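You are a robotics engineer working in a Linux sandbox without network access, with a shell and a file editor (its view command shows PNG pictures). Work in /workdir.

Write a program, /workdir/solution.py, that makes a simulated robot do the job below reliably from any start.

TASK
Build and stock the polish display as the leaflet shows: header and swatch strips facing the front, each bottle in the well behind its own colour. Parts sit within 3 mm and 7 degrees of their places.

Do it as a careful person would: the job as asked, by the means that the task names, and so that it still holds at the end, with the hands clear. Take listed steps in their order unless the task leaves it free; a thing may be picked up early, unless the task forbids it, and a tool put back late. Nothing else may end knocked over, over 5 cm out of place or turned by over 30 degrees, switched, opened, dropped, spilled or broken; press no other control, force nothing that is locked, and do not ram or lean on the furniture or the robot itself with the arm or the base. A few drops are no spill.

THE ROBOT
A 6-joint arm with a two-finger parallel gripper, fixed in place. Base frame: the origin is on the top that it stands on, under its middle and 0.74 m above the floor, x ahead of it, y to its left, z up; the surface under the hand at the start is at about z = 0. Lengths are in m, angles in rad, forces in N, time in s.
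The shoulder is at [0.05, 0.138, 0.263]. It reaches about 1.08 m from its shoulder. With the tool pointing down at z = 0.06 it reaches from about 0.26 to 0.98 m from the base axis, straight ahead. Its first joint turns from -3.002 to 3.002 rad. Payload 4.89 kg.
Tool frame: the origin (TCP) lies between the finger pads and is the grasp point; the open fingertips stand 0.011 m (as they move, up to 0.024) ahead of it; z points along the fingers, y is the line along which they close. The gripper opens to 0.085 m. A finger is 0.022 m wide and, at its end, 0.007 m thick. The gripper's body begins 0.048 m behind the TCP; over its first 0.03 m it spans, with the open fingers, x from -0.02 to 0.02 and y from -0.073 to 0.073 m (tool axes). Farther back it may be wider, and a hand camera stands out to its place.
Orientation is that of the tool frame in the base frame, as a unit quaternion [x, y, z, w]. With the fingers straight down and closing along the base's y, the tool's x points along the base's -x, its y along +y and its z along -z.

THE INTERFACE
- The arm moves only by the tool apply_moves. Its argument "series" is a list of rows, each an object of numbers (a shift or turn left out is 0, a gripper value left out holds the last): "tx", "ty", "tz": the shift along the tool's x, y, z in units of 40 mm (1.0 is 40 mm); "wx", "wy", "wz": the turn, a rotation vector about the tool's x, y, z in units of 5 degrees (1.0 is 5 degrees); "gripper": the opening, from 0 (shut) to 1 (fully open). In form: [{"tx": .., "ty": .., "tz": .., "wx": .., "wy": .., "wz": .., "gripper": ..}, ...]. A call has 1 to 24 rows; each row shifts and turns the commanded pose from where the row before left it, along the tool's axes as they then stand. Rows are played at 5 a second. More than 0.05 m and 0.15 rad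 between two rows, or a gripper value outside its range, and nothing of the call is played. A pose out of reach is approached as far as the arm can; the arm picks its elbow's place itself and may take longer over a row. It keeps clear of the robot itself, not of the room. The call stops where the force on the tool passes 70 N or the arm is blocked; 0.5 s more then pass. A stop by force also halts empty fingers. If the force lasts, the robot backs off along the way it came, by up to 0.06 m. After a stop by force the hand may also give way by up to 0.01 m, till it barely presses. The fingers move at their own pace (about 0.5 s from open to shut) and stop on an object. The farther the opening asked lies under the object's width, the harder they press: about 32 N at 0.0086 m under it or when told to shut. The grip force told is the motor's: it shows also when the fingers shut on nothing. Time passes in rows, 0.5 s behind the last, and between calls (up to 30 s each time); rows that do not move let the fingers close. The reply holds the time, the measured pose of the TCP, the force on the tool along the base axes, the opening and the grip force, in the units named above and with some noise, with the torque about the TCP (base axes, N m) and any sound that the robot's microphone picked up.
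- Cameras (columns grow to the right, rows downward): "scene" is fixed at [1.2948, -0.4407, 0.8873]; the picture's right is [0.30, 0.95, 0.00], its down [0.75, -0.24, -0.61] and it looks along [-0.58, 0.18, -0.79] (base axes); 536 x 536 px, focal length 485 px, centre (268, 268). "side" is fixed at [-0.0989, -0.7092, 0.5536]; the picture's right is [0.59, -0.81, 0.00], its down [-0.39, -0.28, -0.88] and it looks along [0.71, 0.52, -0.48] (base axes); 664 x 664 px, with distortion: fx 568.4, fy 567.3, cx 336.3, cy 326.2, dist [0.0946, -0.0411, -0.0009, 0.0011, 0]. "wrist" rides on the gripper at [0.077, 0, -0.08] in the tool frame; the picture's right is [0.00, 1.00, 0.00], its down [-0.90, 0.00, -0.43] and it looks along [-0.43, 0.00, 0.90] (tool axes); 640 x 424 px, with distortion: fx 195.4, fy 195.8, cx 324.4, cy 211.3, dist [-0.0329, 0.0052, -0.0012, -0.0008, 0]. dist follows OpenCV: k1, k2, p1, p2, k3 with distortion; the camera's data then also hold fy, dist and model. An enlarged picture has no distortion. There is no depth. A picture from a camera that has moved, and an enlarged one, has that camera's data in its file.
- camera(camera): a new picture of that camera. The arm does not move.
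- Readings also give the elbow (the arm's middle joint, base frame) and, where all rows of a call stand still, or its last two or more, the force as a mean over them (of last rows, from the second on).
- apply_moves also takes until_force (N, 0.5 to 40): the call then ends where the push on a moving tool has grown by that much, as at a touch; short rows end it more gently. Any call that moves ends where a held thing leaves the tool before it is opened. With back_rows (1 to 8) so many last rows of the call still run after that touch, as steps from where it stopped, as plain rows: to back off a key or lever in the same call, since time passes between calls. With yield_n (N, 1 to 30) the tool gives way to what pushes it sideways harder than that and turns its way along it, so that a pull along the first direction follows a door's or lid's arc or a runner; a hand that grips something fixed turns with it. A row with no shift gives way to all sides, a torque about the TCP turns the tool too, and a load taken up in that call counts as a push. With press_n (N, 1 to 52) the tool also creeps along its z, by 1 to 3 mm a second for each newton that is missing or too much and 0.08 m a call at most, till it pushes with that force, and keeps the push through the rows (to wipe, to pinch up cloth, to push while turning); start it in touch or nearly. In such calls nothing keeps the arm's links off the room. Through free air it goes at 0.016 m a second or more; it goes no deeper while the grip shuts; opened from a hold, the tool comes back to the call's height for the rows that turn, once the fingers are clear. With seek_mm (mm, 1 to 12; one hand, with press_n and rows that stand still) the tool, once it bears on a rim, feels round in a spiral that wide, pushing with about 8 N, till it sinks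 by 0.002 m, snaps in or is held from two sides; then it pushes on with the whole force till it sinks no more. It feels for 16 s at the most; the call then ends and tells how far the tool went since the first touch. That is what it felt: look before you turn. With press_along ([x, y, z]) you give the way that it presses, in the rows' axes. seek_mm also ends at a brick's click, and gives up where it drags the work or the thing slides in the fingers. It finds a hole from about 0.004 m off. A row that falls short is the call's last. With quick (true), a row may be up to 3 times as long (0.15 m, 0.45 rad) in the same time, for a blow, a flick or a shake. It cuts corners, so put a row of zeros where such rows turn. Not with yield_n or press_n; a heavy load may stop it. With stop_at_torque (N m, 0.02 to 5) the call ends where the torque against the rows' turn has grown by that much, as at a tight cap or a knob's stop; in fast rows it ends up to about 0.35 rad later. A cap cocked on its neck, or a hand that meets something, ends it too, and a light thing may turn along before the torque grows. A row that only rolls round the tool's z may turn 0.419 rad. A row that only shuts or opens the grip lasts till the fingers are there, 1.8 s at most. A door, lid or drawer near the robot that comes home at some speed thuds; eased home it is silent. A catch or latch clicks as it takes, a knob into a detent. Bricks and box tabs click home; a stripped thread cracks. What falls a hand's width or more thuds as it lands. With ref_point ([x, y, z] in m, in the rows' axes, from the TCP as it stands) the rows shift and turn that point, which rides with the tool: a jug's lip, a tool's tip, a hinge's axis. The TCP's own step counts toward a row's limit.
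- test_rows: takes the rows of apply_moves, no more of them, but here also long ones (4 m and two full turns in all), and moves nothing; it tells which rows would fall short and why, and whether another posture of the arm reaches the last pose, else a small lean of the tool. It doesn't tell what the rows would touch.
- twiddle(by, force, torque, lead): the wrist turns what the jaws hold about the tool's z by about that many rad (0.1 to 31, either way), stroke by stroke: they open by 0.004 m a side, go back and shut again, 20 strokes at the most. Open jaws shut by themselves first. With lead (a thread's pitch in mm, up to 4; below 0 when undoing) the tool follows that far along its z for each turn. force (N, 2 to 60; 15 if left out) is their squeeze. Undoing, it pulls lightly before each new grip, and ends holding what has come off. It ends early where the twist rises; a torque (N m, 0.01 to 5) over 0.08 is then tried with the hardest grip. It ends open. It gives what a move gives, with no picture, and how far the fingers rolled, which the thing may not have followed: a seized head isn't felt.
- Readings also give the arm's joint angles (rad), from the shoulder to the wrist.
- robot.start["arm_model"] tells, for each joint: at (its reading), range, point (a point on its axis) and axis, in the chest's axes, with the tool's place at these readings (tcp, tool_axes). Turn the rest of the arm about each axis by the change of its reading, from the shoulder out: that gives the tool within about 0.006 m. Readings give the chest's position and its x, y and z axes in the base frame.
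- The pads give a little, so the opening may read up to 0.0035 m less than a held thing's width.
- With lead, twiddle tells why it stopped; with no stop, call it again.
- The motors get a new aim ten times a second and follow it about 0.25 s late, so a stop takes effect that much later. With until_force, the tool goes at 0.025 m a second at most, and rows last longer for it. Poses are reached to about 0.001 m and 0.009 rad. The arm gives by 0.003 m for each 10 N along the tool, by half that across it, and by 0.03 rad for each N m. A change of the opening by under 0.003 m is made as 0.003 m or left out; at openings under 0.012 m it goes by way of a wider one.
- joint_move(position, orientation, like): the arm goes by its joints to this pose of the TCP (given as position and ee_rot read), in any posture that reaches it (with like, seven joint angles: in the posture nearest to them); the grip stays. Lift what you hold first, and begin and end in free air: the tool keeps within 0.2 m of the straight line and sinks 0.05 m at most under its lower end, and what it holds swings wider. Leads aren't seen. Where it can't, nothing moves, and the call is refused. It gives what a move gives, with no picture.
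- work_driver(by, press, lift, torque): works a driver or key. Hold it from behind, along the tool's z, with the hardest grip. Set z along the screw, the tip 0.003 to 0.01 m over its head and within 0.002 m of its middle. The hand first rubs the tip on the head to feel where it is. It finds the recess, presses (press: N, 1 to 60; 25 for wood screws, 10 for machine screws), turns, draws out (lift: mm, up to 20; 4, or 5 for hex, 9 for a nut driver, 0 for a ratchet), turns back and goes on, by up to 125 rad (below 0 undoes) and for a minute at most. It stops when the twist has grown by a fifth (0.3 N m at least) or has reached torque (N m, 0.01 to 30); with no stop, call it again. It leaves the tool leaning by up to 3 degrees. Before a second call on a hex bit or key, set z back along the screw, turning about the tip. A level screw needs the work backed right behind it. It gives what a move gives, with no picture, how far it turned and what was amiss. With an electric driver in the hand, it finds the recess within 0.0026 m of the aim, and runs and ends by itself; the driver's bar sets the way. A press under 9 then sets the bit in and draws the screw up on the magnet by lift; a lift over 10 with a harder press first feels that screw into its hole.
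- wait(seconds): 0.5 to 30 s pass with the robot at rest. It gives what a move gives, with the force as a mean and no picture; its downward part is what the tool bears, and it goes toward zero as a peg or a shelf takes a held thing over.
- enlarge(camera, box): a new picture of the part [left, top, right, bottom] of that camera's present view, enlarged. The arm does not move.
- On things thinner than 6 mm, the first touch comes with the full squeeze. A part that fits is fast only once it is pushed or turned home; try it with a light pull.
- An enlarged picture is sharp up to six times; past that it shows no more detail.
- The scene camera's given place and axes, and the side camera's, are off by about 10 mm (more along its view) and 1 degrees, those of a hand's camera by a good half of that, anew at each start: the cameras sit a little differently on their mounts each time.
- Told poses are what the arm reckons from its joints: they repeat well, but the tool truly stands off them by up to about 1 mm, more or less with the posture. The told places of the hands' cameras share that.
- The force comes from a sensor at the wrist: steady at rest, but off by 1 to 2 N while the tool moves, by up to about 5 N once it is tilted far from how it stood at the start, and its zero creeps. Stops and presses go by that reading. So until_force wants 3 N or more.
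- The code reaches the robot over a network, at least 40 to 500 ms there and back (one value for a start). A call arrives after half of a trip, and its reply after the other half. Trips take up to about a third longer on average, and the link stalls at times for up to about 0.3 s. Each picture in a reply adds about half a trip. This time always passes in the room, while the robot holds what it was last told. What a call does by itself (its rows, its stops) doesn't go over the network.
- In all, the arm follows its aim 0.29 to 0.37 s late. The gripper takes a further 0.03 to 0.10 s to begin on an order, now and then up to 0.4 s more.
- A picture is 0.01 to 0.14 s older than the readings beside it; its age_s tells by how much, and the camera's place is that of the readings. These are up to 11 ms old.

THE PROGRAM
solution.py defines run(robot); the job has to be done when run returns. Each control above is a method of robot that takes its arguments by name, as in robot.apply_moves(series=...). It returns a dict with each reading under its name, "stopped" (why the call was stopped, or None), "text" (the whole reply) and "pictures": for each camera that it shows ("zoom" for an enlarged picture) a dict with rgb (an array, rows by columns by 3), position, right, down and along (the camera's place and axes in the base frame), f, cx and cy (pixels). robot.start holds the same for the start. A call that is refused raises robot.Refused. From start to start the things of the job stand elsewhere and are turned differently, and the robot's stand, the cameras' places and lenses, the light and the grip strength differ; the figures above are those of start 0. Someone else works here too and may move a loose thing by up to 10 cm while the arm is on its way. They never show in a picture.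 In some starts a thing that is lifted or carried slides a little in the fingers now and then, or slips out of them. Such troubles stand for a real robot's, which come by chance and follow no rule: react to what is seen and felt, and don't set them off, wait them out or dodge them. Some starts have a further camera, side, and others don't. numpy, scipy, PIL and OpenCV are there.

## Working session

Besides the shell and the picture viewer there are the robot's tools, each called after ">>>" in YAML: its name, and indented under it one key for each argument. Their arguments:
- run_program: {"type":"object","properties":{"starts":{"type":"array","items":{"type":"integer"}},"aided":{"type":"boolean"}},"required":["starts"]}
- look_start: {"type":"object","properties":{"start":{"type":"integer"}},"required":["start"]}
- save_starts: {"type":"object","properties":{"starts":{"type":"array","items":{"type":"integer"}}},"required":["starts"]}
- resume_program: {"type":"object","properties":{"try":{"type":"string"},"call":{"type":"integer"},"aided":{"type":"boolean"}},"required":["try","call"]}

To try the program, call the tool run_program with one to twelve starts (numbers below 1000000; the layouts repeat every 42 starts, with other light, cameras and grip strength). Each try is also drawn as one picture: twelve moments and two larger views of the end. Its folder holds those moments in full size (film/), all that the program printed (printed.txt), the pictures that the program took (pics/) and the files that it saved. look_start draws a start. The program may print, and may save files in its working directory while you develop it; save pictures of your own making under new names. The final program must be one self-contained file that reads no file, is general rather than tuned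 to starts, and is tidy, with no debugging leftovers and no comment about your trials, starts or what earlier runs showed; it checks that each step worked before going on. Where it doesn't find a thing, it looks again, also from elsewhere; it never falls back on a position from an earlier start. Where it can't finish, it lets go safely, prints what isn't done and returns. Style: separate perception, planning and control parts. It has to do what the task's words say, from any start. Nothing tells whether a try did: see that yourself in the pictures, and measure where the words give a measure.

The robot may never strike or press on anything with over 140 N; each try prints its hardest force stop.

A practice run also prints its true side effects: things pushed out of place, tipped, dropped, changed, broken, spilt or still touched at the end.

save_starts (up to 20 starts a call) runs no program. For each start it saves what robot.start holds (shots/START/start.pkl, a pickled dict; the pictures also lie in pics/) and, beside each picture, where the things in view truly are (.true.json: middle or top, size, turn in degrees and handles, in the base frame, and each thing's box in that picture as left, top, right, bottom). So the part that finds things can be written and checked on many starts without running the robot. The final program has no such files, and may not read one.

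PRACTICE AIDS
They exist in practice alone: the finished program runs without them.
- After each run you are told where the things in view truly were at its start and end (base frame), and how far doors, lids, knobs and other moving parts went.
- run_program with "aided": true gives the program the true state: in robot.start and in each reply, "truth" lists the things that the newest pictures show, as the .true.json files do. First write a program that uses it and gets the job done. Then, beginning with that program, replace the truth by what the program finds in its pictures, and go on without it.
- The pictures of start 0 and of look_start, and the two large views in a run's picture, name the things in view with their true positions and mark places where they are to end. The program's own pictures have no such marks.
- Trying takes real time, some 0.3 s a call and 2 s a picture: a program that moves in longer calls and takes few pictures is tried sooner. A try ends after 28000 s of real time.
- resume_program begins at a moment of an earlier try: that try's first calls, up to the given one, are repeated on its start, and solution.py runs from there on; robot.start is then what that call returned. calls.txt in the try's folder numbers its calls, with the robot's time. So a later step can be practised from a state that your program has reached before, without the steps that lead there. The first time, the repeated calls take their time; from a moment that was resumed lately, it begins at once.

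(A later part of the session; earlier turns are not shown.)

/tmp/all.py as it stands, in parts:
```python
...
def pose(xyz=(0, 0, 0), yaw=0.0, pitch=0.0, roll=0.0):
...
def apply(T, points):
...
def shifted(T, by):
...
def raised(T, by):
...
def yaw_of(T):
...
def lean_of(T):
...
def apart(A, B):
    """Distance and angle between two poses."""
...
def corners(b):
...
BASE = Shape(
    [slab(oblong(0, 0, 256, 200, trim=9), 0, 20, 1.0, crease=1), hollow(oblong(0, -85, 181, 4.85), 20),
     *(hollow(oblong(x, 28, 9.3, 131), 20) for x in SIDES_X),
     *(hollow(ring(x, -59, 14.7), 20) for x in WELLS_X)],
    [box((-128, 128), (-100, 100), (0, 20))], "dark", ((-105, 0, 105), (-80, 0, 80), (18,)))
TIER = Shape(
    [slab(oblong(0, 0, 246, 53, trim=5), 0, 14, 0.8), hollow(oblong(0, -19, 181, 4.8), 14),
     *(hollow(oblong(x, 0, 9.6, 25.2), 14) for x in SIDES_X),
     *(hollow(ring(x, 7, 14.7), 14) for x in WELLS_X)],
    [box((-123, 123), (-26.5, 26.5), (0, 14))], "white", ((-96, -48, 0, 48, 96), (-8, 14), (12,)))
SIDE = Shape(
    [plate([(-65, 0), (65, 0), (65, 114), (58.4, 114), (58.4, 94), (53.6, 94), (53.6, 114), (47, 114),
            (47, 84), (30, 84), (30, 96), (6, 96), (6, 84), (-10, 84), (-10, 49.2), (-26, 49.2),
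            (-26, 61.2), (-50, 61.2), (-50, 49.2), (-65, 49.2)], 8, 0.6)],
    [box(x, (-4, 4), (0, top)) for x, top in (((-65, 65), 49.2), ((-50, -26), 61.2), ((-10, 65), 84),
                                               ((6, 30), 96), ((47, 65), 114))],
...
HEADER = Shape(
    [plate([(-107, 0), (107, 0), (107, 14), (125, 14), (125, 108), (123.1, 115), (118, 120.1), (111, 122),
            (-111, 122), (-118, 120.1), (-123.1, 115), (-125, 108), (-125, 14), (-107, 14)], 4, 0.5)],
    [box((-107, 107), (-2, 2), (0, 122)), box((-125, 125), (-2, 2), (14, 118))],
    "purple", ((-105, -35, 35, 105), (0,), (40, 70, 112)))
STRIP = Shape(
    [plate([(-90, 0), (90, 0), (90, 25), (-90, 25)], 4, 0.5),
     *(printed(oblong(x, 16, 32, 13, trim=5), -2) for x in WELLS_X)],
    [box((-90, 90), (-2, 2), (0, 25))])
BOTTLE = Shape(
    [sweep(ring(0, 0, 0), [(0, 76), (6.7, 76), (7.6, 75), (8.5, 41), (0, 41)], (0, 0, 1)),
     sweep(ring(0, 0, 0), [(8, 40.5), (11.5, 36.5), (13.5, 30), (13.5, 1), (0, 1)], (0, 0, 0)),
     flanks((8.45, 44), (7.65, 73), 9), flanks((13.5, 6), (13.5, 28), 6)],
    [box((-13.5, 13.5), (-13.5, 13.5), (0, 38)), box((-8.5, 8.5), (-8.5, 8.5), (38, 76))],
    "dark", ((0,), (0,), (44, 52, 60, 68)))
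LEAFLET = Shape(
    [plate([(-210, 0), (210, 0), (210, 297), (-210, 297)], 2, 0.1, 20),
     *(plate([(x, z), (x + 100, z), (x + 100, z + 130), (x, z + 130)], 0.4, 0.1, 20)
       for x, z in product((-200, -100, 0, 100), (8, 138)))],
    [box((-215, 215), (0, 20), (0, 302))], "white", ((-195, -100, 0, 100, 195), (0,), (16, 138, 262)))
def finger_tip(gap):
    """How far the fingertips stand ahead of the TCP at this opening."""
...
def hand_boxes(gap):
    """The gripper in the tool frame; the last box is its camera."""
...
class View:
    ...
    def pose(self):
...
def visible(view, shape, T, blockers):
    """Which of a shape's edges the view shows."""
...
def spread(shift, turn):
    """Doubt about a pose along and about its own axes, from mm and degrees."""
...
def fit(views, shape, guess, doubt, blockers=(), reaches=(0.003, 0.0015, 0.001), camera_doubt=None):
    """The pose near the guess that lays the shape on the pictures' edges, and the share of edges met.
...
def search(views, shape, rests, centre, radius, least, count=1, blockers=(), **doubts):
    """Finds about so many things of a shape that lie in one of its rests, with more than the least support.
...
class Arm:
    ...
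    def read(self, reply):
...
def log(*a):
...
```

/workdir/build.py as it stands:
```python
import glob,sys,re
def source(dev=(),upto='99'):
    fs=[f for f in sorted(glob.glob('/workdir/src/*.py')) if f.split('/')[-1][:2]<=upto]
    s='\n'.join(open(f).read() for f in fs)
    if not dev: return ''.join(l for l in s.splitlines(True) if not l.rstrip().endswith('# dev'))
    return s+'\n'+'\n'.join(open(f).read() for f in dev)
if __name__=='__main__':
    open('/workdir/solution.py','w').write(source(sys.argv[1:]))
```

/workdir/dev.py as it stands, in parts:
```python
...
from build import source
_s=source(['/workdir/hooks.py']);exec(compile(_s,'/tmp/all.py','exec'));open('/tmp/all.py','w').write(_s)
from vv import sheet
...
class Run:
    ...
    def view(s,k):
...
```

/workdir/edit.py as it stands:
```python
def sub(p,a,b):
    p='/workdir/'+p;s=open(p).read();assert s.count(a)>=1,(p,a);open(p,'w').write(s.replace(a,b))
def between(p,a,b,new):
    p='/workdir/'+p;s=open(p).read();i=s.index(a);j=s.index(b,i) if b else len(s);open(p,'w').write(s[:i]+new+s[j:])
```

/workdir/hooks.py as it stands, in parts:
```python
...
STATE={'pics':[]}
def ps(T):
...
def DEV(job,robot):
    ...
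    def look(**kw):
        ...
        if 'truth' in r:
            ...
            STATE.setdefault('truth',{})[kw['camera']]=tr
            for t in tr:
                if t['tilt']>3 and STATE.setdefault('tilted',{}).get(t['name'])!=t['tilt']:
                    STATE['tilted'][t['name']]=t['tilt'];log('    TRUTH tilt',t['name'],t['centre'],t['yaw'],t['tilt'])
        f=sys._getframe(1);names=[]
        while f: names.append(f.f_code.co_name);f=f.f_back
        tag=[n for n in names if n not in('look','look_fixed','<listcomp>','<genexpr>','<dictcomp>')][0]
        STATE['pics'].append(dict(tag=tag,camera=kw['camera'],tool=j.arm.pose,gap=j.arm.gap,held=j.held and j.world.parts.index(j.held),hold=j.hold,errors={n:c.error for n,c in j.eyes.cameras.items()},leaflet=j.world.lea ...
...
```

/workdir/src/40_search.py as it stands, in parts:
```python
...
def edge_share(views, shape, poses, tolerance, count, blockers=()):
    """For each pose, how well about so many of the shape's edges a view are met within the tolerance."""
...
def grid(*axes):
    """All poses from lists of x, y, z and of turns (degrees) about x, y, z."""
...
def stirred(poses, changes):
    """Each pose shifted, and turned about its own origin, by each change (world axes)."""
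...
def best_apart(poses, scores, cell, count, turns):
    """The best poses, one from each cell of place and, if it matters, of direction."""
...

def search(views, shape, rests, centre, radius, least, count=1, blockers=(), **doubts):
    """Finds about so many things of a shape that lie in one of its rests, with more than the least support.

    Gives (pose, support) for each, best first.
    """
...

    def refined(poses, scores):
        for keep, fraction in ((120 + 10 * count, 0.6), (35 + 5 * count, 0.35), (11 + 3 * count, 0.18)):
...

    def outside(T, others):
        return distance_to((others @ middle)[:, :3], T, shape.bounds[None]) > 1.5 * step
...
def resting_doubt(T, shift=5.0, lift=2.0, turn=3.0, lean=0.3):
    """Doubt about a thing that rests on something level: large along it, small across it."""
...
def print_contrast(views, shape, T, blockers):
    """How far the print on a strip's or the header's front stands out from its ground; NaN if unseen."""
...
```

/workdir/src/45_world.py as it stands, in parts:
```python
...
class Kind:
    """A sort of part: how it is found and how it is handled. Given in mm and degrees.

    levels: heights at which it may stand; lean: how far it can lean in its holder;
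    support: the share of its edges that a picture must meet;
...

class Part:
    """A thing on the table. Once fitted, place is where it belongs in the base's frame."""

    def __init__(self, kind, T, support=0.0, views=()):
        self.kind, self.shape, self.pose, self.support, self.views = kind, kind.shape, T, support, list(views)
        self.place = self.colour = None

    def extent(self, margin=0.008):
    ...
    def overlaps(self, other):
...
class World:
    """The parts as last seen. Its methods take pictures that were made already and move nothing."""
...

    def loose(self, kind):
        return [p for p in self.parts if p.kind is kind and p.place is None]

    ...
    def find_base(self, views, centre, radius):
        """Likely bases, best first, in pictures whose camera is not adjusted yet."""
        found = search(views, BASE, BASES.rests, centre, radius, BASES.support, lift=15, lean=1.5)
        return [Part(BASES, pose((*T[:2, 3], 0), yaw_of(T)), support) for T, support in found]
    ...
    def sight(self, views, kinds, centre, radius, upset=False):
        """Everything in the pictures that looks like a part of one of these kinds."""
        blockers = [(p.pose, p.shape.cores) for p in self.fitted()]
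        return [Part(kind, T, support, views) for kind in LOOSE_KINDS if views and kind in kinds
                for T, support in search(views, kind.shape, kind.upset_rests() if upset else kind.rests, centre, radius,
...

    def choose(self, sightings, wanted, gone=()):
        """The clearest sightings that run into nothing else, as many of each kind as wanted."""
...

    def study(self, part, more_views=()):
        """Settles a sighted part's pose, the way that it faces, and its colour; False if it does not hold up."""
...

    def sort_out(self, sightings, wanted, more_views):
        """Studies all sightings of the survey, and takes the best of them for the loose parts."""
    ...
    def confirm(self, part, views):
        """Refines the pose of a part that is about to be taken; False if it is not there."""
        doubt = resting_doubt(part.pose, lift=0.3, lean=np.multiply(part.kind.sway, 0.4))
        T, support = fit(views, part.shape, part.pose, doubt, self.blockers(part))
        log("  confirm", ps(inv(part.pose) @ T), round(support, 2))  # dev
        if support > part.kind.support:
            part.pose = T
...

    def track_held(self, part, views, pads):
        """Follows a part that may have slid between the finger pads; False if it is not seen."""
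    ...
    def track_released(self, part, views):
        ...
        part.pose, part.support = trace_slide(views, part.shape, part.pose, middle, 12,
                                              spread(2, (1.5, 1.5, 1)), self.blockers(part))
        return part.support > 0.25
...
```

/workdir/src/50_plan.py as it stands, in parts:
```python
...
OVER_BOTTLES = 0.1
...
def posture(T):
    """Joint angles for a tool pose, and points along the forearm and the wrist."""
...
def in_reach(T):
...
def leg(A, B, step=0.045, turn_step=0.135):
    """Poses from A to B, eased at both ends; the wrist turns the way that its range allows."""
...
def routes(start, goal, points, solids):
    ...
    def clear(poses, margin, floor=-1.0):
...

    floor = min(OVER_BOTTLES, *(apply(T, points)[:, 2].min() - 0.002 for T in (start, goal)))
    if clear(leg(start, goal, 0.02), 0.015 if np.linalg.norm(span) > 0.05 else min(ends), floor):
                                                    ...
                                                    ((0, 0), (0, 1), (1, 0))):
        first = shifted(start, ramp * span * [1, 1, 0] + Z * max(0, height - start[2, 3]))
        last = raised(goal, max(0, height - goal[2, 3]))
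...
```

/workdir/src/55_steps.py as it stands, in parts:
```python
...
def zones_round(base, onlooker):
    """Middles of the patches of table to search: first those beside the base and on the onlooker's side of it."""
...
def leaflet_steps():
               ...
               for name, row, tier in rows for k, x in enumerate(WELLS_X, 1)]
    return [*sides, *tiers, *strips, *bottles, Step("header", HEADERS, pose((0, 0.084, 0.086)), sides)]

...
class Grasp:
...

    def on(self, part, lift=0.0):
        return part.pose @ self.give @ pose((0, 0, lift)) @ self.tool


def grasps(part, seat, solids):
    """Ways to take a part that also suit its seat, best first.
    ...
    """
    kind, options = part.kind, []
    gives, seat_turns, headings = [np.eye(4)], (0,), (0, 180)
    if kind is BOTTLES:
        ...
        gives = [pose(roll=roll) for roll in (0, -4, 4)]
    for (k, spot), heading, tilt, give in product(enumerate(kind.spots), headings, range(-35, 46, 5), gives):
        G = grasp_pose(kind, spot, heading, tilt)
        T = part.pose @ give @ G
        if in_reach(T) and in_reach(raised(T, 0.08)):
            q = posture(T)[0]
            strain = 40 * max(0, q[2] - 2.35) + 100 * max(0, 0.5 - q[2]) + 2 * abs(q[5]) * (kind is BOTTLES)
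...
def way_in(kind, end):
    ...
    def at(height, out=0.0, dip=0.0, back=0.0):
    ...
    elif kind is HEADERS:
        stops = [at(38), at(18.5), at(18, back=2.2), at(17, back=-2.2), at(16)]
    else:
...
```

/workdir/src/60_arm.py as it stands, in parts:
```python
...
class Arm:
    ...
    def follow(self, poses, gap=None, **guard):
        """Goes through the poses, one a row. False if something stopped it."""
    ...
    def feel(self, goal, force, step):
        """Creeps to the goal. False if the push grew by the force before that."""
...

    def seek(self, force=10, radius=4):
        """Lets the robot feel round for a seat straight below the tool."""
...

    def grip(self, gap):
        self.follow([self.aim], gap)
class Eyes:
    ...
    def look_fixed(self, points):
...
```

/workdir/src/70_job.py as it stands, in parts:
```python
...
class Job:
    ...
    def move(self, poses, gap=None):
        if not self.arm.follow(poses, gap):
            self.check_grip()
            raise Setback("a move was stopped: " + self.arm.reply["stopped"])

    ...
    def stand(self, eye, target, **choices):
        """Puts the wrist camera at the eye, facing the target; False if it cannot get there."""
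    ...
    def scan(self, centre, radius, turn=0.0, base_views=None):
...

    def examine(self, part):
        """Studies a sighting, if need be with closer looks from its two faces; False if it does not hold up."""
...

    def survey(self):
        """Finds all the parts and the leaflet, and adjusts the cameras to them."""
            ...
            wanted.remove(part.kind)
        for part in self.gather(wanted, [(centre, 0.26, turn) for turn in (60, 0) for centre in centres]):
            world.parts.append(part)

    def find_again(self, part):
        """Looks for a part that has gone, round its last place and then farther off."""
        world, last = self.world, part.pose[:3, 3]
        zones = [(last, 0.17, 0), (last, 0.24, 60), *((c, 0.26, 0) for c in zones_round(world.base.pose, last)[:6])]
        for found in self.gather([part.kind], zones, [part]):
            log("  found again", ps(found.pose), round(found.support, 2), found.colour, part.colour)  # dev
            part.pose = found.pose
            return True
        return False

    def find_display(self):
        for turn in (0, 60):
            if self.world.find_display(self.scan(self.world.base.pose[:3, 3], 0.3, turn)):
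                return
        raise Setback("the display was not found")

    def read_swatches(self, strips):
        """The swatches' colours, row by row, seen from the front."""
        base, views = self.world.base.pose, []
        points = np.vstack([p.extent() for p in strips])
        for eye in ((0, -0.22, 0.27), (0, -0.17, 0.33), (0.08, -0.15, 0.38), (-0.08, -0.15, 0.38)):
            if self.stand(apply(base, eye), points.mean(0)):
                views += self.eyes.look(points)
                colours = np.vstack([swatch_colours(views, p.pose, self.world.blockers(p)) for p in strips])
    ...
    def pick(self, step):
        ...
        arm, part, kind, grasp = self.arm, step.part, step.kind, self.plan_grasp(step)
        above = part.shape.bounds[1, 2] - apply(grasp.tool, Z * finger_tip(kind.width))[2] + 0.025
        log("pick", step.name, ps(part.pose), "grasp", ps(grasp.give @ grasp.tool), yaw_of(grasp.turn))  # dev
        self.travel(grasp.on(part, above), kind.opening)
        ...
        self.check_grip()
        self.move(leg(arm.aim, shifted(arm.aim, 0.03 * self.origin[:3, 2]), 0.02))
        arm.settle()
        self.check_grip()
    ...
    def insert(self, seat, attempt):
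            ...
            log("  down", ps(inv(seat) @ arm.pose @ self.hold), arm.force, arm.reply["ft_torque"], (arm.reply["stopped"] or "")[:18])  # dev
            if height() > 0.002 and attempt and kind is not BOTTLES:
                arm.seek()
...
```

```bash
cd /workdir && awk '/pick bottle 4 of the bottom/{f=1} f' runs/018_start8/log.txt | cut -c1-135 | head -32; echo; awk '/LOST/{f=1} f' runs/018_start7/log.txt | grep -E "zone|study|confirm|found|pick (left|bottom|top s|middle s)" | cut -c1-140 | head -40; echo; cat runs/018*/log.txt | awk '/pick/{n=$4" "$5; if($4=="bottle")n="bottle"} /down/{k[n]++; split($0,a,"[(|]"); split(a[2],b," "); if(b[3]>2.8){f[n]++; print n, $0}} END{for(i in k)print i,k[i],f[i]}' | cut -c1-130
```

```text
 591 #132 pick bottle 4 of the bottom row (183.9 -260.9 3.9 | -0.1 0.1 0.1) grasp (-0.0 -4.3 74.2 | 90.0 -10.0 180.0) 90.0
 599 #133   confirm (0.4 -0.3 0.0 | 0.0 -0.0 0.0) 0.59
 617 #135   display (-0.1 0.0 0.0 | 0.0 0.0 -0.0) 0.59
 617 #137   in hand (0.3 -0.0 -0.1 | 0.0 -0.3 -0.1) 0.62
 617 #137     truth yellow [ 0.57 -0.39  0.54] yaw -92.4 tilt 1
 628 #137   down (-0.6 -0.3 7.9 | -0.2 0.2 0.0) [-0.5 -0.5  1. ] [0.06, -0.02, 0.0] stopped in row 7: 
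 635 #139   display (0.1 0.1 0.1 | -0.0 0.0 -0.0) 0.57
 635 #141   in hand (0.0 0.1 -0.2 | 0.0 -0.3 -0.0) 0.61
 635 #141     truth yellow [ 0.21 -0.47  0.34] yaw -92.9 tilt 1
 645 #141   down (-0.8 -0.9 7.7 | 0.3 -0.0 -0.0) [-0.6 -0.9  1.4] [0.03, -0.05, -0.02] stopped in row 7: 
 652 #143   display (-0.2 0.1 -0.1 | 0.0 0.0 -0.0) 0.58
 652 #145   in hand (1.9 0.1 0.5 | -0.0 -1.8 0.0) 0.64
 652 #145     truth yellow [-0.8  -0.01  0.12] yaw -92.4 tilt 1
 663 #145   down (0.4 0.1 7.3 | -0.2 -0.1 0.2) [ 0.2 -2.   1. ] [-0.03, 0.0, 0.0] stopped in row 7: 
 670 #147   display (-0.3 -0.1 0.0 | 0.0 0.0 -0.0) 0.59
 670 #149   in hand (1.1 0.1 -0.2 | -0.0 -1.2 0.0) 0.61
 670 #149     truth yellow [-0.08 -1.04 -0.01] yaw -92.4 tilt 0
 680 #149   down (0.3 -0.2 7.3 | 0.1 -0.3 -0.1) [-0.1 -0.7  1.5] [0.07, 0.0, 0.01] stopped in row 7: 
 687 #151   display (0.4 -0.1 -0.1 | -0.0 0.0 0.0) 0.59
 687 #153   in hand (-0.2 0.0 0.2 | 0.0 0.3 0.0) 0.62
 687 #153     truth yellow [ 0.17 -0.02  0.19] yaw -91.8 tilt 1
 697 #153   down (-0.4 0.0 7.6 | 0.2 0.4 0.2) [-0.5 -0.9  1. ] [0.12, -0.05, -0.01] stopped in row 7: 
 701 #153 SETBACK bottle 4 of the bottom row it does not go in (645.2 -230.9 172.9 | 91.8 -6.2 -179.6) 0.0168
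 714 #153   down (0.1 0.3 -0.2 | -0.3 -0.1 0.2) [-0.3  1.5 11.5] [0.15, -0.05, 0.0] 
 720 #153 pick bottle 4 of the bottom row (184.1 -260.9 3.1 | 89.6 -0.1 0.3) grasp (-4.1 -1.1 74.2 | 15.0 -10.0 180.0) 90.0
 724 #154   confirm (-0.2 -0.1 0.0 | 0.1 -0.0 0.0) 0.6
 742 #156   display (-0.3 -0.0 0.0 | -0.0 0.0 -0.0) 0.59
 742 #158   in hand (0.2 0.1 0.7 | 0.0 -0.2 -0.0) 0.65
 742 #158     truth yellow [-0.16 -0.18  0.35] yaw -106.9 tilt 0
 752 #158   down (-0.2 -0.3 7.5 | -0.2 0.1 0.0) [-0.6 -0.1  2. ] [0.07, -0.01, 0.0] stopped in row 7: 
 759 #160   display (0.1 0.3 -0.1 | -0.0 0.0 -0.0) 0.58
 759 #162   in hand (0.3 0.1 0.0 | 0.0 -0.1 0.0) 0.59

 148 #31 zone [ 0.94 -0.17  0.03] [('side', 0.53)]
 160 #33 zone [ 0.94 -0.17  0.03] [('side', 0.54), ('side', 0.4)]
 173 #37   found again (935.1 -171.3 9.7 | 4.1 4.6 0.0) 0.52 None None
 173 #37 pick left side (935.1 -171.3 9.7 | 4.1 4.6 0.0) grasp (1.8 0.0 95.6 | 0.0 -5.0 180.0) 0.0
 178 #38   confirm (0.0 -0.2 0.1 | 0.0 0.0 -0.1) 0.68
 221 #47   confirm (-0.2 0.1 0.0 | 0.1 0.0 0.1) 0.61
 264 #56   confirm (-0.0 0.4 -0.3 | -0.1 -0.0 -0.0) 0.53
 301 #65   confirm (0.2 0.6 -0.3 | -0.1 -0.0 -0.0) 0.52
 333 #73 pick bottom strip (690.5 -309.6 3.7 | 0.0 -0.0 0.2) grasp (-4.3 0.0 39.3 | 0.0 -10.0 180.0) 0.0
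 341 #74   confirm (-0.2 -0.0 0.0 | -0.0 0.0 -0.2) 0.82
 364 #76 zone [ 0.71 -0.25  0.04] [('strip', 0.69), ('strip', 0.65), ('strip', 0.53), ('strip', 0.51), ('strip', 0.47)]
 364 #78   study strip (693.7 -295.3 6.5 | 1.3 -0.2 11.7) [0.26 0.08] 0.327 [-0.64 -0.68 -0.83]
 373 #79   study strip (693.0 -295.3 7.6 | 1.4 -0.2 10.8) [0.97 0.08] 0.314 [-0.68 -0.73 -0.87]
 378 #80   study strip (693.0 -297.6 9.9 | 1.5 -0.1 0.8) [1.05 0.09] 0.6828 [-0.61 -0.66 -0.8 ]
 378 #80   found again (693.0 -297.6 9.9 | 1.5 -0.1 0.8) 0.68 [-0.61 -0.66 -0.8 ] [-0.77 -0.82 -0.96]
 378 #80 pick bottom strip (693.0 -297.6 9.9 | 1.5 -0.1 0.8) grasp (-4.3 0.0 39.3 | 0.0 -10.0 180.0) 0.0
 382 #81   confirm (-0.0 0.3 -0.0 | -0.0 -0.0 0.1) 0.85
 409 #89 pick middle strip (690.3 -374.8 3.5 | -0.1 -0.0 6.9) grasp (-4.3 0.0 39.3 | 0.0 -10.0 180.0) 0.0
 415 #90   confirm (-0.1 0.4 0.0 | 0.1 0.0 0.2) 0.75
 444 #98 pick top strip (690.4 -344.2 3.6 | -0.1 -0.0 -1.2) grasp (-4.3 0.0 39.3 | 0.0 -10.0 180.0) 0.0
 451 #99   confirm (-0.5 1.8 -0.0 | 0.7 0.0 0.0) 0.08
 460 #101 zone [ 0.69 -0.34  0.  ] [('strip', 0.77), ('strip', 0.51), ('strip', 0.46)]
 460 #103   study strip (691.6 -344.3 5.8 | -0.2 -0.1 11.5) [0.03 0.02] 0.0 [-0.96 -1.11 -1.57]
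 469 #104   study strip (691.4 -344.2 5.7 | -0.2 -0.1 12.2) [0.14 0.02] 0.0 [-0.93 -1.1  -1.61]
 474 #105   study strip (691.4 -344.1 5.8 | -0.2 -0.1 12.6) [0.18 0.03] 0.0 [-0.94 -1.12 -1.61]
 483 #107 zone [ 0.69 -0.34  0.  ] [('strip', 0.67), ('strip', 0.54), ('strip', 0.46)]
 483 #109   study strip (690.8 -354.1 1.5 | 179.7 0.1 7.5) [0.12 0.25] 0.0 [nan nan nan]
 495 #110   study strip (690.9 -354.0 1.6 | 179.7 0.1 7.1) [0.25 0.09] 0.0 [nan nan nan]
 499 #111   study strip (690.8 -353.9 1.6 | 179.7 0.1 7.1) [0.25 0.06] 0.0 [nan nan nan]
 508 #113 zone [ 0.71 -0.29  0.  ] [('strip', 0.89), ('strip', 0.68), ('strip', 0.68), ('strip', 0.5), ('strip', 0.48)]
 508 #115   study strip (864.1 -224.7 -0.0 | -85.9 -0.3 20.2) [0.36 0.15] 0.404 [-0.93 -0.91 -0.9 ]
 522 #116   study strip (864.6 -226.9 0.1 | -85.9 -0.3 21.2) [0.33 0.15] 0.3797 [-1.15 -1.13 -1.11]
 527 #117   study strip (864.6 -226.8 0.1 | -85.9 -0.3 21.3) [0.4  0.17] 0.3265 [-1.15 -1.13 -1.11]
 527 #119   study strip (690.8 -346.1 1.7 | -0.2 -0.0 11.4) [0.03 0.27] 0.5132 [-1.2  -1.29 -1.56]
 527 #119   found again (690.8 -346.1 1.7 | -0.2 -0.0 11.4) 0.51 [-1.2  -1.29 -1.56] [-0.94 -1.11 -1.7 ]
 527 #119 pick top strip (690.8 -346.1 1.7 | -0.2 -0.0 11.4) grasp (-4.3 0.0 39.3 | 0.0 -10.0 180.0) 0.0
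 534 #120   confirm (0.2 0.2 -0.1 | -0.0 -0.0 0.3) 0.73
 580 #131   confirm (-0.2 -0.5 0.0 | -0.2 0.0 0.0) 0.48
 634 #144   confirm (-0.2 -0.5 0.0 | -0.1 0.0 0.0) 0.62
 689 #157   confirm (-0.2 -0.2 0.0 | 0.2 0.0 0.0) 0.51

bottle  476 #112   down (-0.9 -0.3 7.0 | 0.0 0.3 -0.2) [ 0.  -0.3  0.2] [0.15, 0.04, 0.0] stopped in row 8: 
bottle  566 #134   down (-0.3 -0.3 7.4 | 0.1 0.0 -0.2) [0.  0.2 0.7] [0.04, 0.06, 0.01] stopped in row 7: 
bottle  490 #98   down (-1.1 0.2 6.8 | -0.1 0.1 0.2) [-0.5  1.1  0.3] [-0.08, -0.02, 0.02] stopped in row 7: 
bottle  597 #120   down (0.1 -0.6 6.4 | -0.2 -0.1 -0.2) [ 0.   0.4 -1.1] [-0.05, 0.04, 0.03] stopped in row 7: 
bottle  616 #124   down (-0.2 -0.8 6.9 | -0.2 -0.1 -0.3) [-0.5 -0.3  0.8] [-0.01, -0.01, 0.02] stopped in row 8: 
bottle  474 #112   down (-1.5 -0.1 7.5 | -0.4 0.4 0.2) [ 1.6 -1.   0.9] [0.26, 0.27, 0.04] stopped in row 7: 
bottle  526 #125   down (-0.1 -1.1 6.9 | -0.1 -0.2 -0.3) [ 0.4 -1.4  1.1] [0.24, 0.14, 0.0] stopped in row 8: 
bottle  579 #138   down (0.5 -0.0 4.4 | 0.1 -0.1 -0.0) [ 0.7 -1.9  0.5] [0.34, 0.13, 0.0] stopped in row 8: 
bottle  467 #112   down (-0.3 -0.6 6.7 | 0.1 -0.3 -0.1) [-0.4  0.1  1.5] [-0.05, 0.0, 0.01] stopped in row 7: 
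bottle  483 #116   down (-0.1 -0.3 6.8 | 0.1 0.2 0.0) [-1.1 -0.6  1.8] [-0.06, 0.0, -0.01] stopped in row 8: 
bottle  536 #129   down (0.0 -0.3 6.7 | -0.3 -0.0 -0.1) [-0.3  1.1  1.6] [-0.09, 0.04, 0.0] stopped in row 8: 
header (942.9 1520 #286   down (0.1 -0.1 6.2 | 0.1 -0.4 0.0) [ 0.1  1.3 -1.5] [-0.09, 0.07, 0.03] stopped in row 21:
bottle  606 #135   down (-0.1 0.1 6.8 | -0.3 -0.0 0.0) [-0.4 -0.1  1.3] [0.17, -0.02, -0.02] stopped in row 7: 
bottle  660 #148   down (0.1 -0.1 6.9 | 0.1 0.1 -0.3) [-0.4 -1.   1.3] [0.21, -0.05, -0.02] stopped in row 7: 
bottle  451 #98   down (-0.2 -0.4 6.8 | 0.0 0.1 -0.1) [-0.8 -0.2  1.7] [0.1, -0.13, -0.06] stopped in row 7: 
bottle  511 #111   down (-0.4 0.1 6.9 | 0.3 0.0 -0.0) [-0.4 -0.9  0.5] [0.06, 0.0, -0.01] stopped in row 7: 
bottle  568 #124   down (-0.5 -0.3 7.6 | -0.1 0.1 0.1) [-0.6 -0.5  1.5] [0.1, -0.05, -0.01] stopped in row 7: 
bottle  628 #137   down (-0.6 -0.3 7.9 | -0.2 0.2 0.0) [-0.5 -0.5  1. ] [0.06, -0.02, 0.0] stopped in row 7: 
bottle  645 #141   down (-0.8 -0.9 7.7 | 0.3 -0.0 -0.0) [-0.6 -0.9  1.4] [0.03, -0.05, -0.02] stopped in row 7: 
bottle  663 #145   down (0.4 0.1 7.3 | -0.2 -0.1 0.2) [ 0.2 -2.   1. ] [-0.03, 0.0, 0.0] stopped in row 7: 
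bottle  680 #149   down (0.3 -0.2 7.3 | 0.1 -0.3 -0.1) [-0.1 -0.7  1.5] [0.07, 0.0, 0.01] stopped in row 7: 
bottle  697 #153   down (-0.4 0.0 7.6 | 0.2 0.4 0.2) [-0.5 -0.9  1. ] [0.12, -0.05, -0.01] stopped in row 7: 
bottle  752 #158   down (-0.2 -0.3 7.5 | -0.2 0.1 0.0) [-0.6 -0.1  2. ] [0.07, -0.01, 0.0] stopped in row 7: 
bottle  770 #162   down (-0.2 -0.2 7.5 | 0.3 -0.0 0.1) [-0.2 -0.3  1.4] [0.07, 0.02, -0.01] stopped in row 7: 
bottle  787 #166   down (-0.4 -0.0 7.8 | -0.2 0.1 0.0) [-0.3 -0.6  0.9] [0.15, -0.01, -0.01] stopped in row 7: 
header (967.9 1 
header (954.0 1 
header (935.0 3 
top strip 7 
header (941.7 6 
header (941.8 6 
right side 8 
header (872.4 2 
bottom strip 7 
header (984.0 2 
header (654.2 1 
header (981.4 1 
header (574.6 1 
left side 8 
header (942.9 6 1
bottle 109 24
middle strip 7 
top tier 8 
middle tier 9 
```

```bash
cd /workdir && cat > /tmp/a5.py <<'E'
exec(open('/workdir/dev.py').read())
import re,collections
rows=collections.defaultdict(list)
for d in sorted(glob.glob('runs/018*')):
    name=None;last=None
    for l in open(d+'/log.txt'):
        m=re.search(r'pick (bottle \d of the \w+) row .*grasp .* (\S+)$',l)
        if ' pick ' in l: name=m and m.group(1);turn=m and float(m.group(2))
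        if name and ' down ' in l:
            v=[float(x) for x in re.search(r'\((.*?) \|',l).group(1).split()]
            xy=pose(yaw=turn)[:2,:2]@v[:2]
            rows[name.split()[-1]].append((name.split()[1],*xy,v[2]))
for r,v in rows.items():
    print(r,[ '%s:%d/%d'%(k,sum(x[3]>3 for x in v if x[0]==k),sum(x[0]==k for x in v)) for k in '1234'])
    a=np.array([x[1:] for x in v]);print('  ok',a[a[:,2]<3].mean(0),a[a[:,2]<3].std(0),' fail',a[a[:,2]>3].mean(0) if (a[:,2]>3).any() else '')
# true final places in my base frame
out=collections.defaultdict(list)
for d in sorted(glob.glob('runs/018*')):
    a=pickle.load(open(d+'/log.pkl','rb'));B=a['base'];tr=[L['truth'] for L in a['pics'] if L['truth']]
    seen={}
    for T in tr[-8:]:
        for t in T:
            c=apply(inv(B),t['centre'])*1000
            if abs(c[0])<130 and abs(c[1])<100: seen[(t['name'],round(c[0]/100) if 'side' in t['name'] else round(c[2]/30) if 'tier' in t['name'] else 0)]=np.r_[c,t['tilt']]
    for k,c in seen.items(): out[k].append(c)
for k,v in sorted(out.items()): v=np.array(v);print(k,len(v),v.mean(0).round(1),v.std(0).round(1))
E
python /tmp/a5.py
```

```text
bottom ['1:3/10', '2:6/13', '3:5/12', '4:10/18']
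  ok [-0.04 -0.11 -0.58] [0.37 0.39 0.27]  fail [ 0.27 -0.29  7.05]
middle ['1:0/7', '2:0/7', '3:0/7', '4:0/7']
  ok [ 0.26 -0.18 -0.38] [0.42 0.54 0.32]  fail 
top ['1:0/7', '2:0/7', '3:0/7', '4:0/7']
  ok [ 0.46 -0.15 -0.24] [0.53 0.52 0.33]  fail 
('blue lacquer bottle', 0) 7 [-23.5  -3.2  96.9   0. ] [0.7 0.5 0.2 0. ]
('cream swatch strip', 0) 8 [  0.1 -83.6  24.6  11.2] [ 0.2  3.2  1.  29.8]
('display base', 0) 8 [-0.3  0.1  9.9  0. ] [0.4 0.5 0.2 0. ]
('display tier', 2) 8 [ 0.4 -9.9 61.9  0. ] [0.6 0.4 0.2 0. ]
('display tier', 3) 8 [ 0.1 45.8 96.9  0. ] [0.8 0.7 0.2 0. ]
('green lacquer bottle', 0) 7 [71.9 -2.4 97.   0. ] [0.8 0.8 0.2 0. ]
('header panel', 0) 7 [  0.2  84.5 156.1   0.1] [ 0.7  0.8 18.   0.3]
('orange lacquer bottle', 0) 7 [ 24.2 -59.3  48.    0. ] [0.3 0.5 0.2 0. ]
('pink lacquer bottle', 0) 7 [-24.  -58.9  48.    0. ] [0.9 0.7 0.2 0. ]
('purple lacquer bottle', 0) 7 [-71.6  -3.5  96.8   0. ] [0.7 0.9 0.2 0. ]
('red lacquer bottle', 0) 7 [-72.  -58.9  47.9   0. ] [0.6 0.5 0.3 0. ]
('silver swatch strip', 0) 7 [  0.4 -29.3  74.    0. ] [0.6 0.7 0.2 0. ]
('stepped side', -1) 8 [-112.1   27.9   62.8    0. ] [0.6 0.5 0.3 0. ]
('stepped side', 1) 8 [112.1  28.1  63.1   0. ] [0.5 0.7 0.2 0. ]
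('teal lacquer bottle', 0) 7 [24.2 -2.9 97.   0. ] [0.6 0.5 0.2 0. ]
('yellow lacquer bottle', 0) 7 [ 72.2 -58.9  48.1   0. ] [0.4 0.6 0.2 0. ]
```

```bash
cd /workdir && python - <<'E'
from edit import *
sub('src/55_steps.py','pose((0, 0.084, 0.086))','pose((0, 0.084, 0.088))')
sub('src/55_steps.py','stops = [at(38), at(18.5), at(18, back=2.2), at(17, back=-2.2), at(16)]','stops = [at(36), at(16.5), at(16, back=2), at(15, back=-2), at(14)]')
# routes
between('src/50_plan.py','    floor = min(','        first = shifted','''    short = np.linalg.norm(span[:2]) < 0.02
    if clear(leg(start, goal, 0.02), *((min(ends),) if short else (0.018, OVER_BOTTLES))):
        yield leg(start, goal)
    lowest = min(start[2, 3], goal[2, 3])
    for ramp, height, (swing_a, swing_b) in product((0, 0.3), lowest + np.arange(0.02, 0.42, 0.025),
                                                    ((0, 0), (0, 1), (1, 0))):
''')
# search with free tilt
sub('src/40_search.py','''least, count=1, blockers=(), **doubts):
    """Finds about so many things of a shape that lie in one of its rests, with more than the least support.

    Gives (pose, support) for each, best first.''','''least, count=1, blockers=(), upset=False, **doubts):
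    """Finds about so many things of a shape that lie in one of its rests, with more than the least support.

    An upset thing may also be somewhat raised or tilted. Gives (pose, support) for each, best first.''')
between('src/40_search.py','    def refined(poses','    def outside','''    def best_of(variants, tolerance):
        marks = edge_share(views, shape, variants.reshape(-1, 4, 4), tolerance, 300, blockers)
        marks = marks.reshape(variants.shape[:2])
        return variants[np.arange(len(variants)), marks.argmax(1)], marks.max(1)

    def refined(poses, scores):
        for keep, fraction in ((120 + 10 * count, 0.6), (35 + 5 * count, 0.35), (11 + 3 * count, 0.18)):
            shifts, angles = np.outer((step, turn), (-fraction, 0, fraction))
            poses = best_apart(poses, scores, 1.5 * step, keep, turns)
            poses, scores = best_of(stirred(poses, grid(shifts, shifts, 0, 0, 0, angles if turns else 0)), shifts[2])
            if upset:
                poses, scores = best_of(stirred(poses, grid(0, 0, shifts, angles, angles, 0)), shifts[2])
        return [fit(views, shape, T, resting_doubt(T, **doubts), blockers)
                for T in best_apart(poses, scores, step, 5 + 2 * count, turns)]

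''')
between('src/45_world.py','    levels: heights','class Part','''    levels: heights at which it may stand, in its holder or on it; lean: how far it can lean in its holder;
    support: the share of its edges that a picture must meet;
    width and opening: its size across the fingers, and their gap round it;
    spots: where the fingertips may go (x, z); tilt: the favoured tilt of the hand;
    hover: the height over its seat from which it is lined up.
    """

    def __init__(self, name, shape, count=1, levels=(0,), lean=0, support=0.3,
                 width=0, opening=0, spots=(), tilt=0, hover=0):
        self.name, self.shape, self.count, self.support = name, shape, count, support
        self.lean, self.tilt, self.spots = lean, tilt, np.array(spots) / 1000
        self.width, self.opening, self.hover = width / 1000, opening / 1000, hover / 1000
        self.levels = np.array(levels) / 1000

    def rests(self, upset=False):
        """How it may stand at the start or, if upset, after a fall or a knock."""
        rests = [pose(Z * z) for z in self.levels[:1 if self.lean and not upset else None]]
        if upset and self.lean:
            rests += [pose(Z * self.levels[0], roll=roll) for roll in (-self.lean, self.lean)]
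        if upset and self.shape is BOTTLE:
            rests.append(pose(Z * (self.levels[0] + BOTTLE.bounds[1, 0]), pitch=90))
        return rests

    def sway(self, upset=False):
        """Doubt about its tilt, about its own axes."""
        return np.array([0.3 + self.lean / 5, 0.3, 0.3]) + 1.5 * upset


BASES, LEAFLETS = Kind("base", BASE), Kind("leaflet", LEAFLET, support=0.2)
HEADERS = Kind("header", HEADER, 1, (4, 16), 12, 0.40, 4, 20, [(0, 98)], 25, 52)
SIDES = Kind("side", SIDE, 2, (4, 16), 12, 0.34, 8, 22, [(4, 70), (16, 72)], 5, 36)
TIERS = Kind("tier", TIER, 2, (2, 17), 0, 0.38, 53, 61, [(0, 1.5), (-20, 1.5), (20, 1.5)], 0, 56)
BOTTLES = Kind("bottle", BOTTLE, 12, (3, 17), 0, 0.35, 16.8, 32, [(0, 48)], 10, 88)
STRIPS = Kind("strip", STRIP, 3, (4, 10), 11, 0.45, 4, 16, [(0, 13)], 10, 30)
LOOSE_KINDS = (HEADERS, SIDES, TIERS, BOTTLES, STRIPS)


''')
sub('src/45_world.py','BASES.rests,','BASES.rests(),')
sub('src/45_world.py','''    def __init__(self, kind, T, support=0.0, views=()):
        self.kind, self.shape, self.pose, self.support, self.views = kind, kind.shape, T, support, list(views)
        self.place = self.colour = None
''','''    def __init__(self, kind, T, support=0.0, views=(), upset=False):
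        self.kind, self.shape, self.pose, self.support = kind, kind.shape, T, support
        self.views, self.upset, self.place, self.colour = list(views), upset, None, None

    @property
    def way_up(self):
        """The direction in which it comes free: along itself if it stands, else straight up."""
        return self.pose[:3, 2] if lean_of(self.pose) < 20 else Z

    def unlike(self, other):
        """How different two parts of one kind are: by colour if they have one, else by place."""
        if self.colour is None:
            return apart(self.pose, other.pose)[0]
        change = self.colour - other.colour
        return np.linalg.norm(change - 0.5 * change.mean())
''')
between('src/45_world.py','        return [Part(kind, T, support, views) for kind','    def choose(','''        return [Part(kind, T, support, views, upset) for kind in LOOSE_KINDS if views and kind in kinds
                for T, support in search(views, kind.shape, kind.rests(upset), centre, radius, kind.support,
                                         kind.count, blockers, upset, lean=kind.sway(upset))]

''')
between('src/45_world.py','    def study(self','    def sort_out','''    def study(self, part, more_views=(), facing=None):
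        """Settles a sighted part's pose, the way that it faces, and its colour; False if it does not hold up.

        A strip or the header has to show its print, unless the way that it faced before is given.
        """
        views = [*part.views, *more_views]
        blockers = self.blockers(part, *(p for p in self.loose(part.kind) if part.overlaps(p)))
        part.pose, part.support = fit(views, part.shape, part.pose,
                                      resting_doubt(part.pose, lean=part.kind.sway(part.upset)), blockers)
        if part.kind in (STRIPS, HEADERS):
            ways = [part.pose, part.pose @ pose(yaw=180)]
            if facing is None:
                marks = np.nan_to_num([print_contrast(views, part.shape, T, blockers) for T in ways], nan=0.25)
            else:
                marks = np.array([T[:3, 0] @ facing[:3, 0] + 1 for T in ways])
            part.pose = ways[marks.argmax()]
            part.pose, part.support = fit(views, part.shape, part.pose, spread(1, 0.5), blockers)
            part.support *= marks.max() > 0.2
        if part.kind in (STRIPS, BOTTLES):
            part.colour = (strip_colour if part.kind is STRIPS else lacquer_colour)(views, part.pose, blockers)
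            part.support *= np.isfinite(part.colour).all()
        if part.upset: log("  study", part.kind.name, ps(part.pose), part.support, part.colour)  # dev
        return part.support > part.kind.support

''')
sub('src/45_world.py','lean=np.multiply(part.kind.sway, 0.4))','lean=0.4 * part.kind.sway())')
sub('src/45_world.py','''        log("  confirm", ps(inv(part.pose) @ T), round(support, 2))  # dev
''','''        if len(views) == 1 or support < part.kind.support: log("  confirm", part.kind.name, ps(inv(part.pose) @ T), round(support, 2))  # dev
''')
sub('src/45_world.py','''    def loose(self, kind):
        return [p for p in self.parts if p.kind is kind and p.place is None]''','''    def loose(self, *kinds):
        return [p for p in self.parts if p.kind in kinds and p.place is None]''')
sub('src/45_world.py','''    def track_held(self''','''    def missing(self, views, centre, radius):
        """The loose parts near the centre that the pictures should show and do not."""
        near = [p for p in self.loose(*LOOSE_KINDS) if np.linalg.norm((p.pose[:3, 3] - centre)[:2]) < radius]
        return [p for p in near if sum(visible(view, p.shape, p.pose, self.blockers(p)).sum() for view in views) > 40
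                and not self.confirm(p, views)]

    def track_held(self''')
sub('src/45_world.py','spread(2, (1.5, 1.5, 1)), self.blockers(part))','spread(2, (3, 1.5, 1)), self.blockers(part))')
# grasps
between('src/55_steps.py','    def on(self, part','def grasps(','''    def on(self, part, lift=0.0):
        return shifted(part.pose @ self.give @ self.tool, lift * part.way_up)


''')
sub('src/55_steps.py','''        if in_reach(T) and in_reach(raised(T, 0.08)):
            q = posture(T)[0]''','''        if in_reach(T) and in_reach(raised(T, 0.08)) and apply(T, outline)[:, 2].min() > floor:
            q = posture(T)[0]''')
sub('src/55_steps.py','''    kind, options = part.kind, []
''','''    kind, options, floor = part.kind, [], part.extent(0)[:, 2].min() * (lean_of(part.pose) > 45)
    outline = np.vstack([corners(b) for b in hand_boxes(kind.opening)])
''')
sub('src/55_steps.py','range(-35, 46, 5), gives)','range(-45, 46, 5), gives)')
between('src/60_arm.py','    def seek(self','    def grip(','''    def stir(self, radius):
        """Leans lightly on what the tool has met and circles once, so that a near miss slips in."""
        angles = np.linspace(0, 2 * np.pi, 9)
        path = [(radius * np.cos(a), radius * np.sin(a), -depth) for a, depth in zip(angles, np.linspace(0.001, 0.002, 9))]
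        self.follow([shifted(self.aim, by) for by in (*path, (0, 0, -0.002))])

    def seek(self, force=10, radius=4):
        """Lets the robot feel round for a seat straight below the tool."""
        self.follow([self.aim] * 3, press_n=force, seek_mm=radius, press_along=(-self.aim[2, :3]).tolist())
        self.aim = self.pose

''')
between('src/70_job.py','    def examine(self','    def survey(','''    def examine(self, part, facing=None):
        """Studies a sighting, if need be with closer looks from its two faces; False if it does not hold up."""
        views = self.eyes.look_fixed(part.extent(0.03))
        for side in (-1, 1):
            if self.world.study(part, views, facing):
                return True
            if self.stand(apply(pose(part.pose[:3, 3], yaw_of(part.pose)), (0, side * 0.16, 0.25)), part.pose[:3, 3]):
                views += self.eyes.look(part.extent(0.02))
        return self.world.study(part, views, facing)

    def find_more(self, wanted, zones):
        """Searches zone after zone for more parts of the wanted kinds."""
        world = self.world
        for centre, turn in zones:
            if wanted:
                for part in world.choose(world.sight(self.scan(centre, 0.26, turn), wanted, centre, 0.26), wanted * 2):
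                    if part.kind in wanted and self.examine(part):
                        wanted.remove(part.kind)
                        world.parts.append(part)

''')
sub('src/70_job.py','''        for part in self.gather(wanted, [(centre, 0.26, turn) for turn in (60, 0) for centre in centres]):
            world.parts.append(part)
''','''        self.find_more(wanted, [(centre, turn) for turn in (60, 0) for centre in centres])
''')
between('src/70_job.py','    def find_again(self','    def find_display(self','''    def find_again(self, part):
        """Looks for a part that has gone, and for its neighbours if they have too; False if it stays lost."""
        world, last, gone = self.world, part.pose[:3, 3], [part]
        zones = [(last, 0.17, 0), (last, 0.24, 60), *((c, 0.26, 0) for c in zones_round(world.base.pose, last)[:6])]
        for k, (centre, radius, turn) in enumerate(zones):
            views = self.scan(centre, radius, turn)
            if k == 0:
                gone += [p for p in world.missing(views, centre, radius) if p is not part]
            wanted = [p.kind for p in gone]
            sightings = world.sight(views, wanted, centre, radius, upset=True)
            log("zone", centre, [k.name for k in wanted], [(p.kind.name, round(p.support, 2)) for p in sightings][:6])  # dev
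            for found in world.choose(sightings, wanted * 2, gone):
                alike = [p for p in gone if p.kind is found.kind]
                if alike and self.examine(found, alike[0].pose):
                    match = min(alike, key=found.unlike)
                    log("  found again", match.kind.name, ps(found.pose), round(found.support, 2), found.colour, match.colour)  # dev
                    match.pose = found.pose
                    gone.remove(match)
            if not gone or (k and part not in gone):
                return True
        return False

''')
sub('src/70_job.py','''        above = part.shape.bounds[1, 2] - apply(grasp.tool, Z * finger_tip(kind.width))[2] + 0.025
''','''        above = part.extent(0)[:, 2].max() - apply(grasp.on(part), Z * finger_tip(kind.width))[2] + 0.025
''')
sub('src/70_job.py','''        self.move(leg(arm.aim, shifted(arm.aim, 0.03 * self.origin[:3, 2]), 0.02))
''','''        self.move(leg(arm.aim, shifted(arm.aim, 0.03 * part.way_up), 0.02))
''')
between('src/70_job.py','            if height() > 0.002 and attempt','        self.check_grip()\n        return height','''            for radius in (0.0012, 0.0018) * (kind is BOTTLES):
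                if 0.002 < height() < 0.011:
                    arm.stir(radius)
                    arm.feel(raised(arm.aim, -height() - 0.003), 10, 0.0025)
                    log("  stir", ps(inv(seat) @ arm.pose @ self.hold), arm.force, arm.reply["ft_torque"])  # dev
            if height() > 0.002 and attempt and kind is not BOTTLES:
                arm.seek()
                log("  seek", ps(inv(seat) @ arm.pose @ self.hold), arm.force, arm.reply["ft_torque"])  # dev
''')
sub('hooks.py','''            for t in tr:
''','''            for t in tr:
                old=STATE.setdefault('where',{}).setdefault(t['name'],[]);c=np.array(t['centre'])
                if not any(np.linalg.norm(c-o)<0.008 for o in old):
                    old.append(c)
                    if 'surveyed' in STATE and not any(np.linalg.norm(apply(p.pose if p is not j.held else j.arm.pose@j.hold,p.shape.bounds.mean(0))-c)<0.012 for p in j.world.parts): log('    TRUTH elsewhere',t['name'],t['centre'],t['yaw'],t['tilt'])
''')
E
python build.py hooks.py && cat > /tmp/a6.py <<'E'
exec(open('/workdir/dev.py').read())
def world_at(R,k):
    w=World();K={k.name:k for k in (BASES,*LOOSE_KINDS)}
    for n,T,pl in R.log[k-1]['parts']:
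        p=Part(K[n],T);p.place=pl;w.parts.append(p)
    w.base=w.parts[0];return w
for name,ks,kind in (('018_start7',(30,31),SIDES),('018_start7',(75,76),STRIPS),('018_start7',(100,101),STRIPS),('018_start4',(39,40),SIDES),('018_start6',(241,242),HEADERS),('018_start8',(239,240),BOTTLES),('018_start6',(48,49),TIERS)):
    R=Run(name);V=[R.view(k) for k in ks];w=world_at(R,ks[0]);t=time.time()
    tool=R.log[ks[0]-2]['tool'];c=tool[:3,3]*[1,1,0]
    print(name,[R.log[k-1]['tag'] for k in ks],'missing',[(p.kind.name,ps(p.pose)) for p in w.missing(V,c,0.17)])
    for p in w.sight(V,[kind],c,0.17,True)[:4]:
        s=p.support;w.study(p,[],w.base.pose);print('   ',ps(p.pose),round(s,2),round(p.support,2))
    print('   %.1fs'%(time.time()-t))
E
python /tmp/a6.py
```

```text
018_start7 ['scan', 'scan'] missing [('side', '(937.4 -171.3 34.2 | 4.01 -0.14 -0.29)')]
    (935.1 -171.7 9.6 | 4.15 4.81 -0.15) 0.56 0.56
    (1041.9 -217.0 4.0 | 4.26 -0.37 -0.36) 0.54 0.56
   4.2s
018_start7 ['scan', 'scan'] missing [('strip', '(705.2 -248.0 41.5 | 7.83 0.06 -0.01)')]
    (693.0 -292.1 10.7 | 1.48 -0.43 14.38) 0.69 0.0
    (691.1 -345.6 4.2 | -0.09 -0.09 -3.89) 0.69 0.0
    (691.0 -380.1 3.8 | -0.06 -0.13 -4.67) 0.66 0.0
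   5.5s
018_start7 ['scan', 'scan'] missing [('strip', '(690.4 -344.2 3.6 | -0.07 -0.04 -1.16)')]
    (706.5 -247.0 12.3 | 8.50 -0.16 -3.50) 0.69 0.62
    (690.9 -339.1 6.2 | -0.98 1.86 26.50) 0.53 0.0
    (676.0 -269.0 6.9 | 8.94 -2.92 -10.38) 0.49 0.27
   5.2s
018_start4 ['scan', 'scan'] missing [('side', '(1012.8 -275.1 33.5 | -2.59 -0.11 -0.01)')]
    (1012.3 -273.5 4.6 | -2.48 -0.03 13.02) 0.58 0.59
   4.4s
018_start6 ['scan', 'scan'] missing [('header', '(942.7 -153.5 4.2 | 6.42 -0.58 0.36)')]
    (942.0 -152.4 4.7 | 6.25 -0.15 12.33) 0.57 0.57
   3.5s
018_start8 ['scan', 'scan'] missing [('bottle', '(344.2 -198.2 32.8 | 135.25 -0.25 -0.15)')]
    (504.6 -229.8 8.0 | -25.78 -4.11 3.86) 0.69 0.69
    (346.2 -198.3 3.9 | -71.35 -0.05 0.11) 0.63 0.64
    (479.5 -99.1 5.0 | 152.90 2.43 -3.14) 0.39 0.5
    (443.5 -259.8 12.8 | -87.93 89.10 -96.97) 0.36 0.36
   5.1s
018_start6 ['scan', 'scan'] missing [('tier', '(960.6 -326.1 16.4 | 6.31 -0.03 -0.02)')]
    (969.4 -408.3 16.2 | 6.31 -0.01 0.98) 0.55 0.55
    (968.0 -273.1 16.3 | 5.42 0.09 -0.86) 0.52 0.52
   4.2s
```

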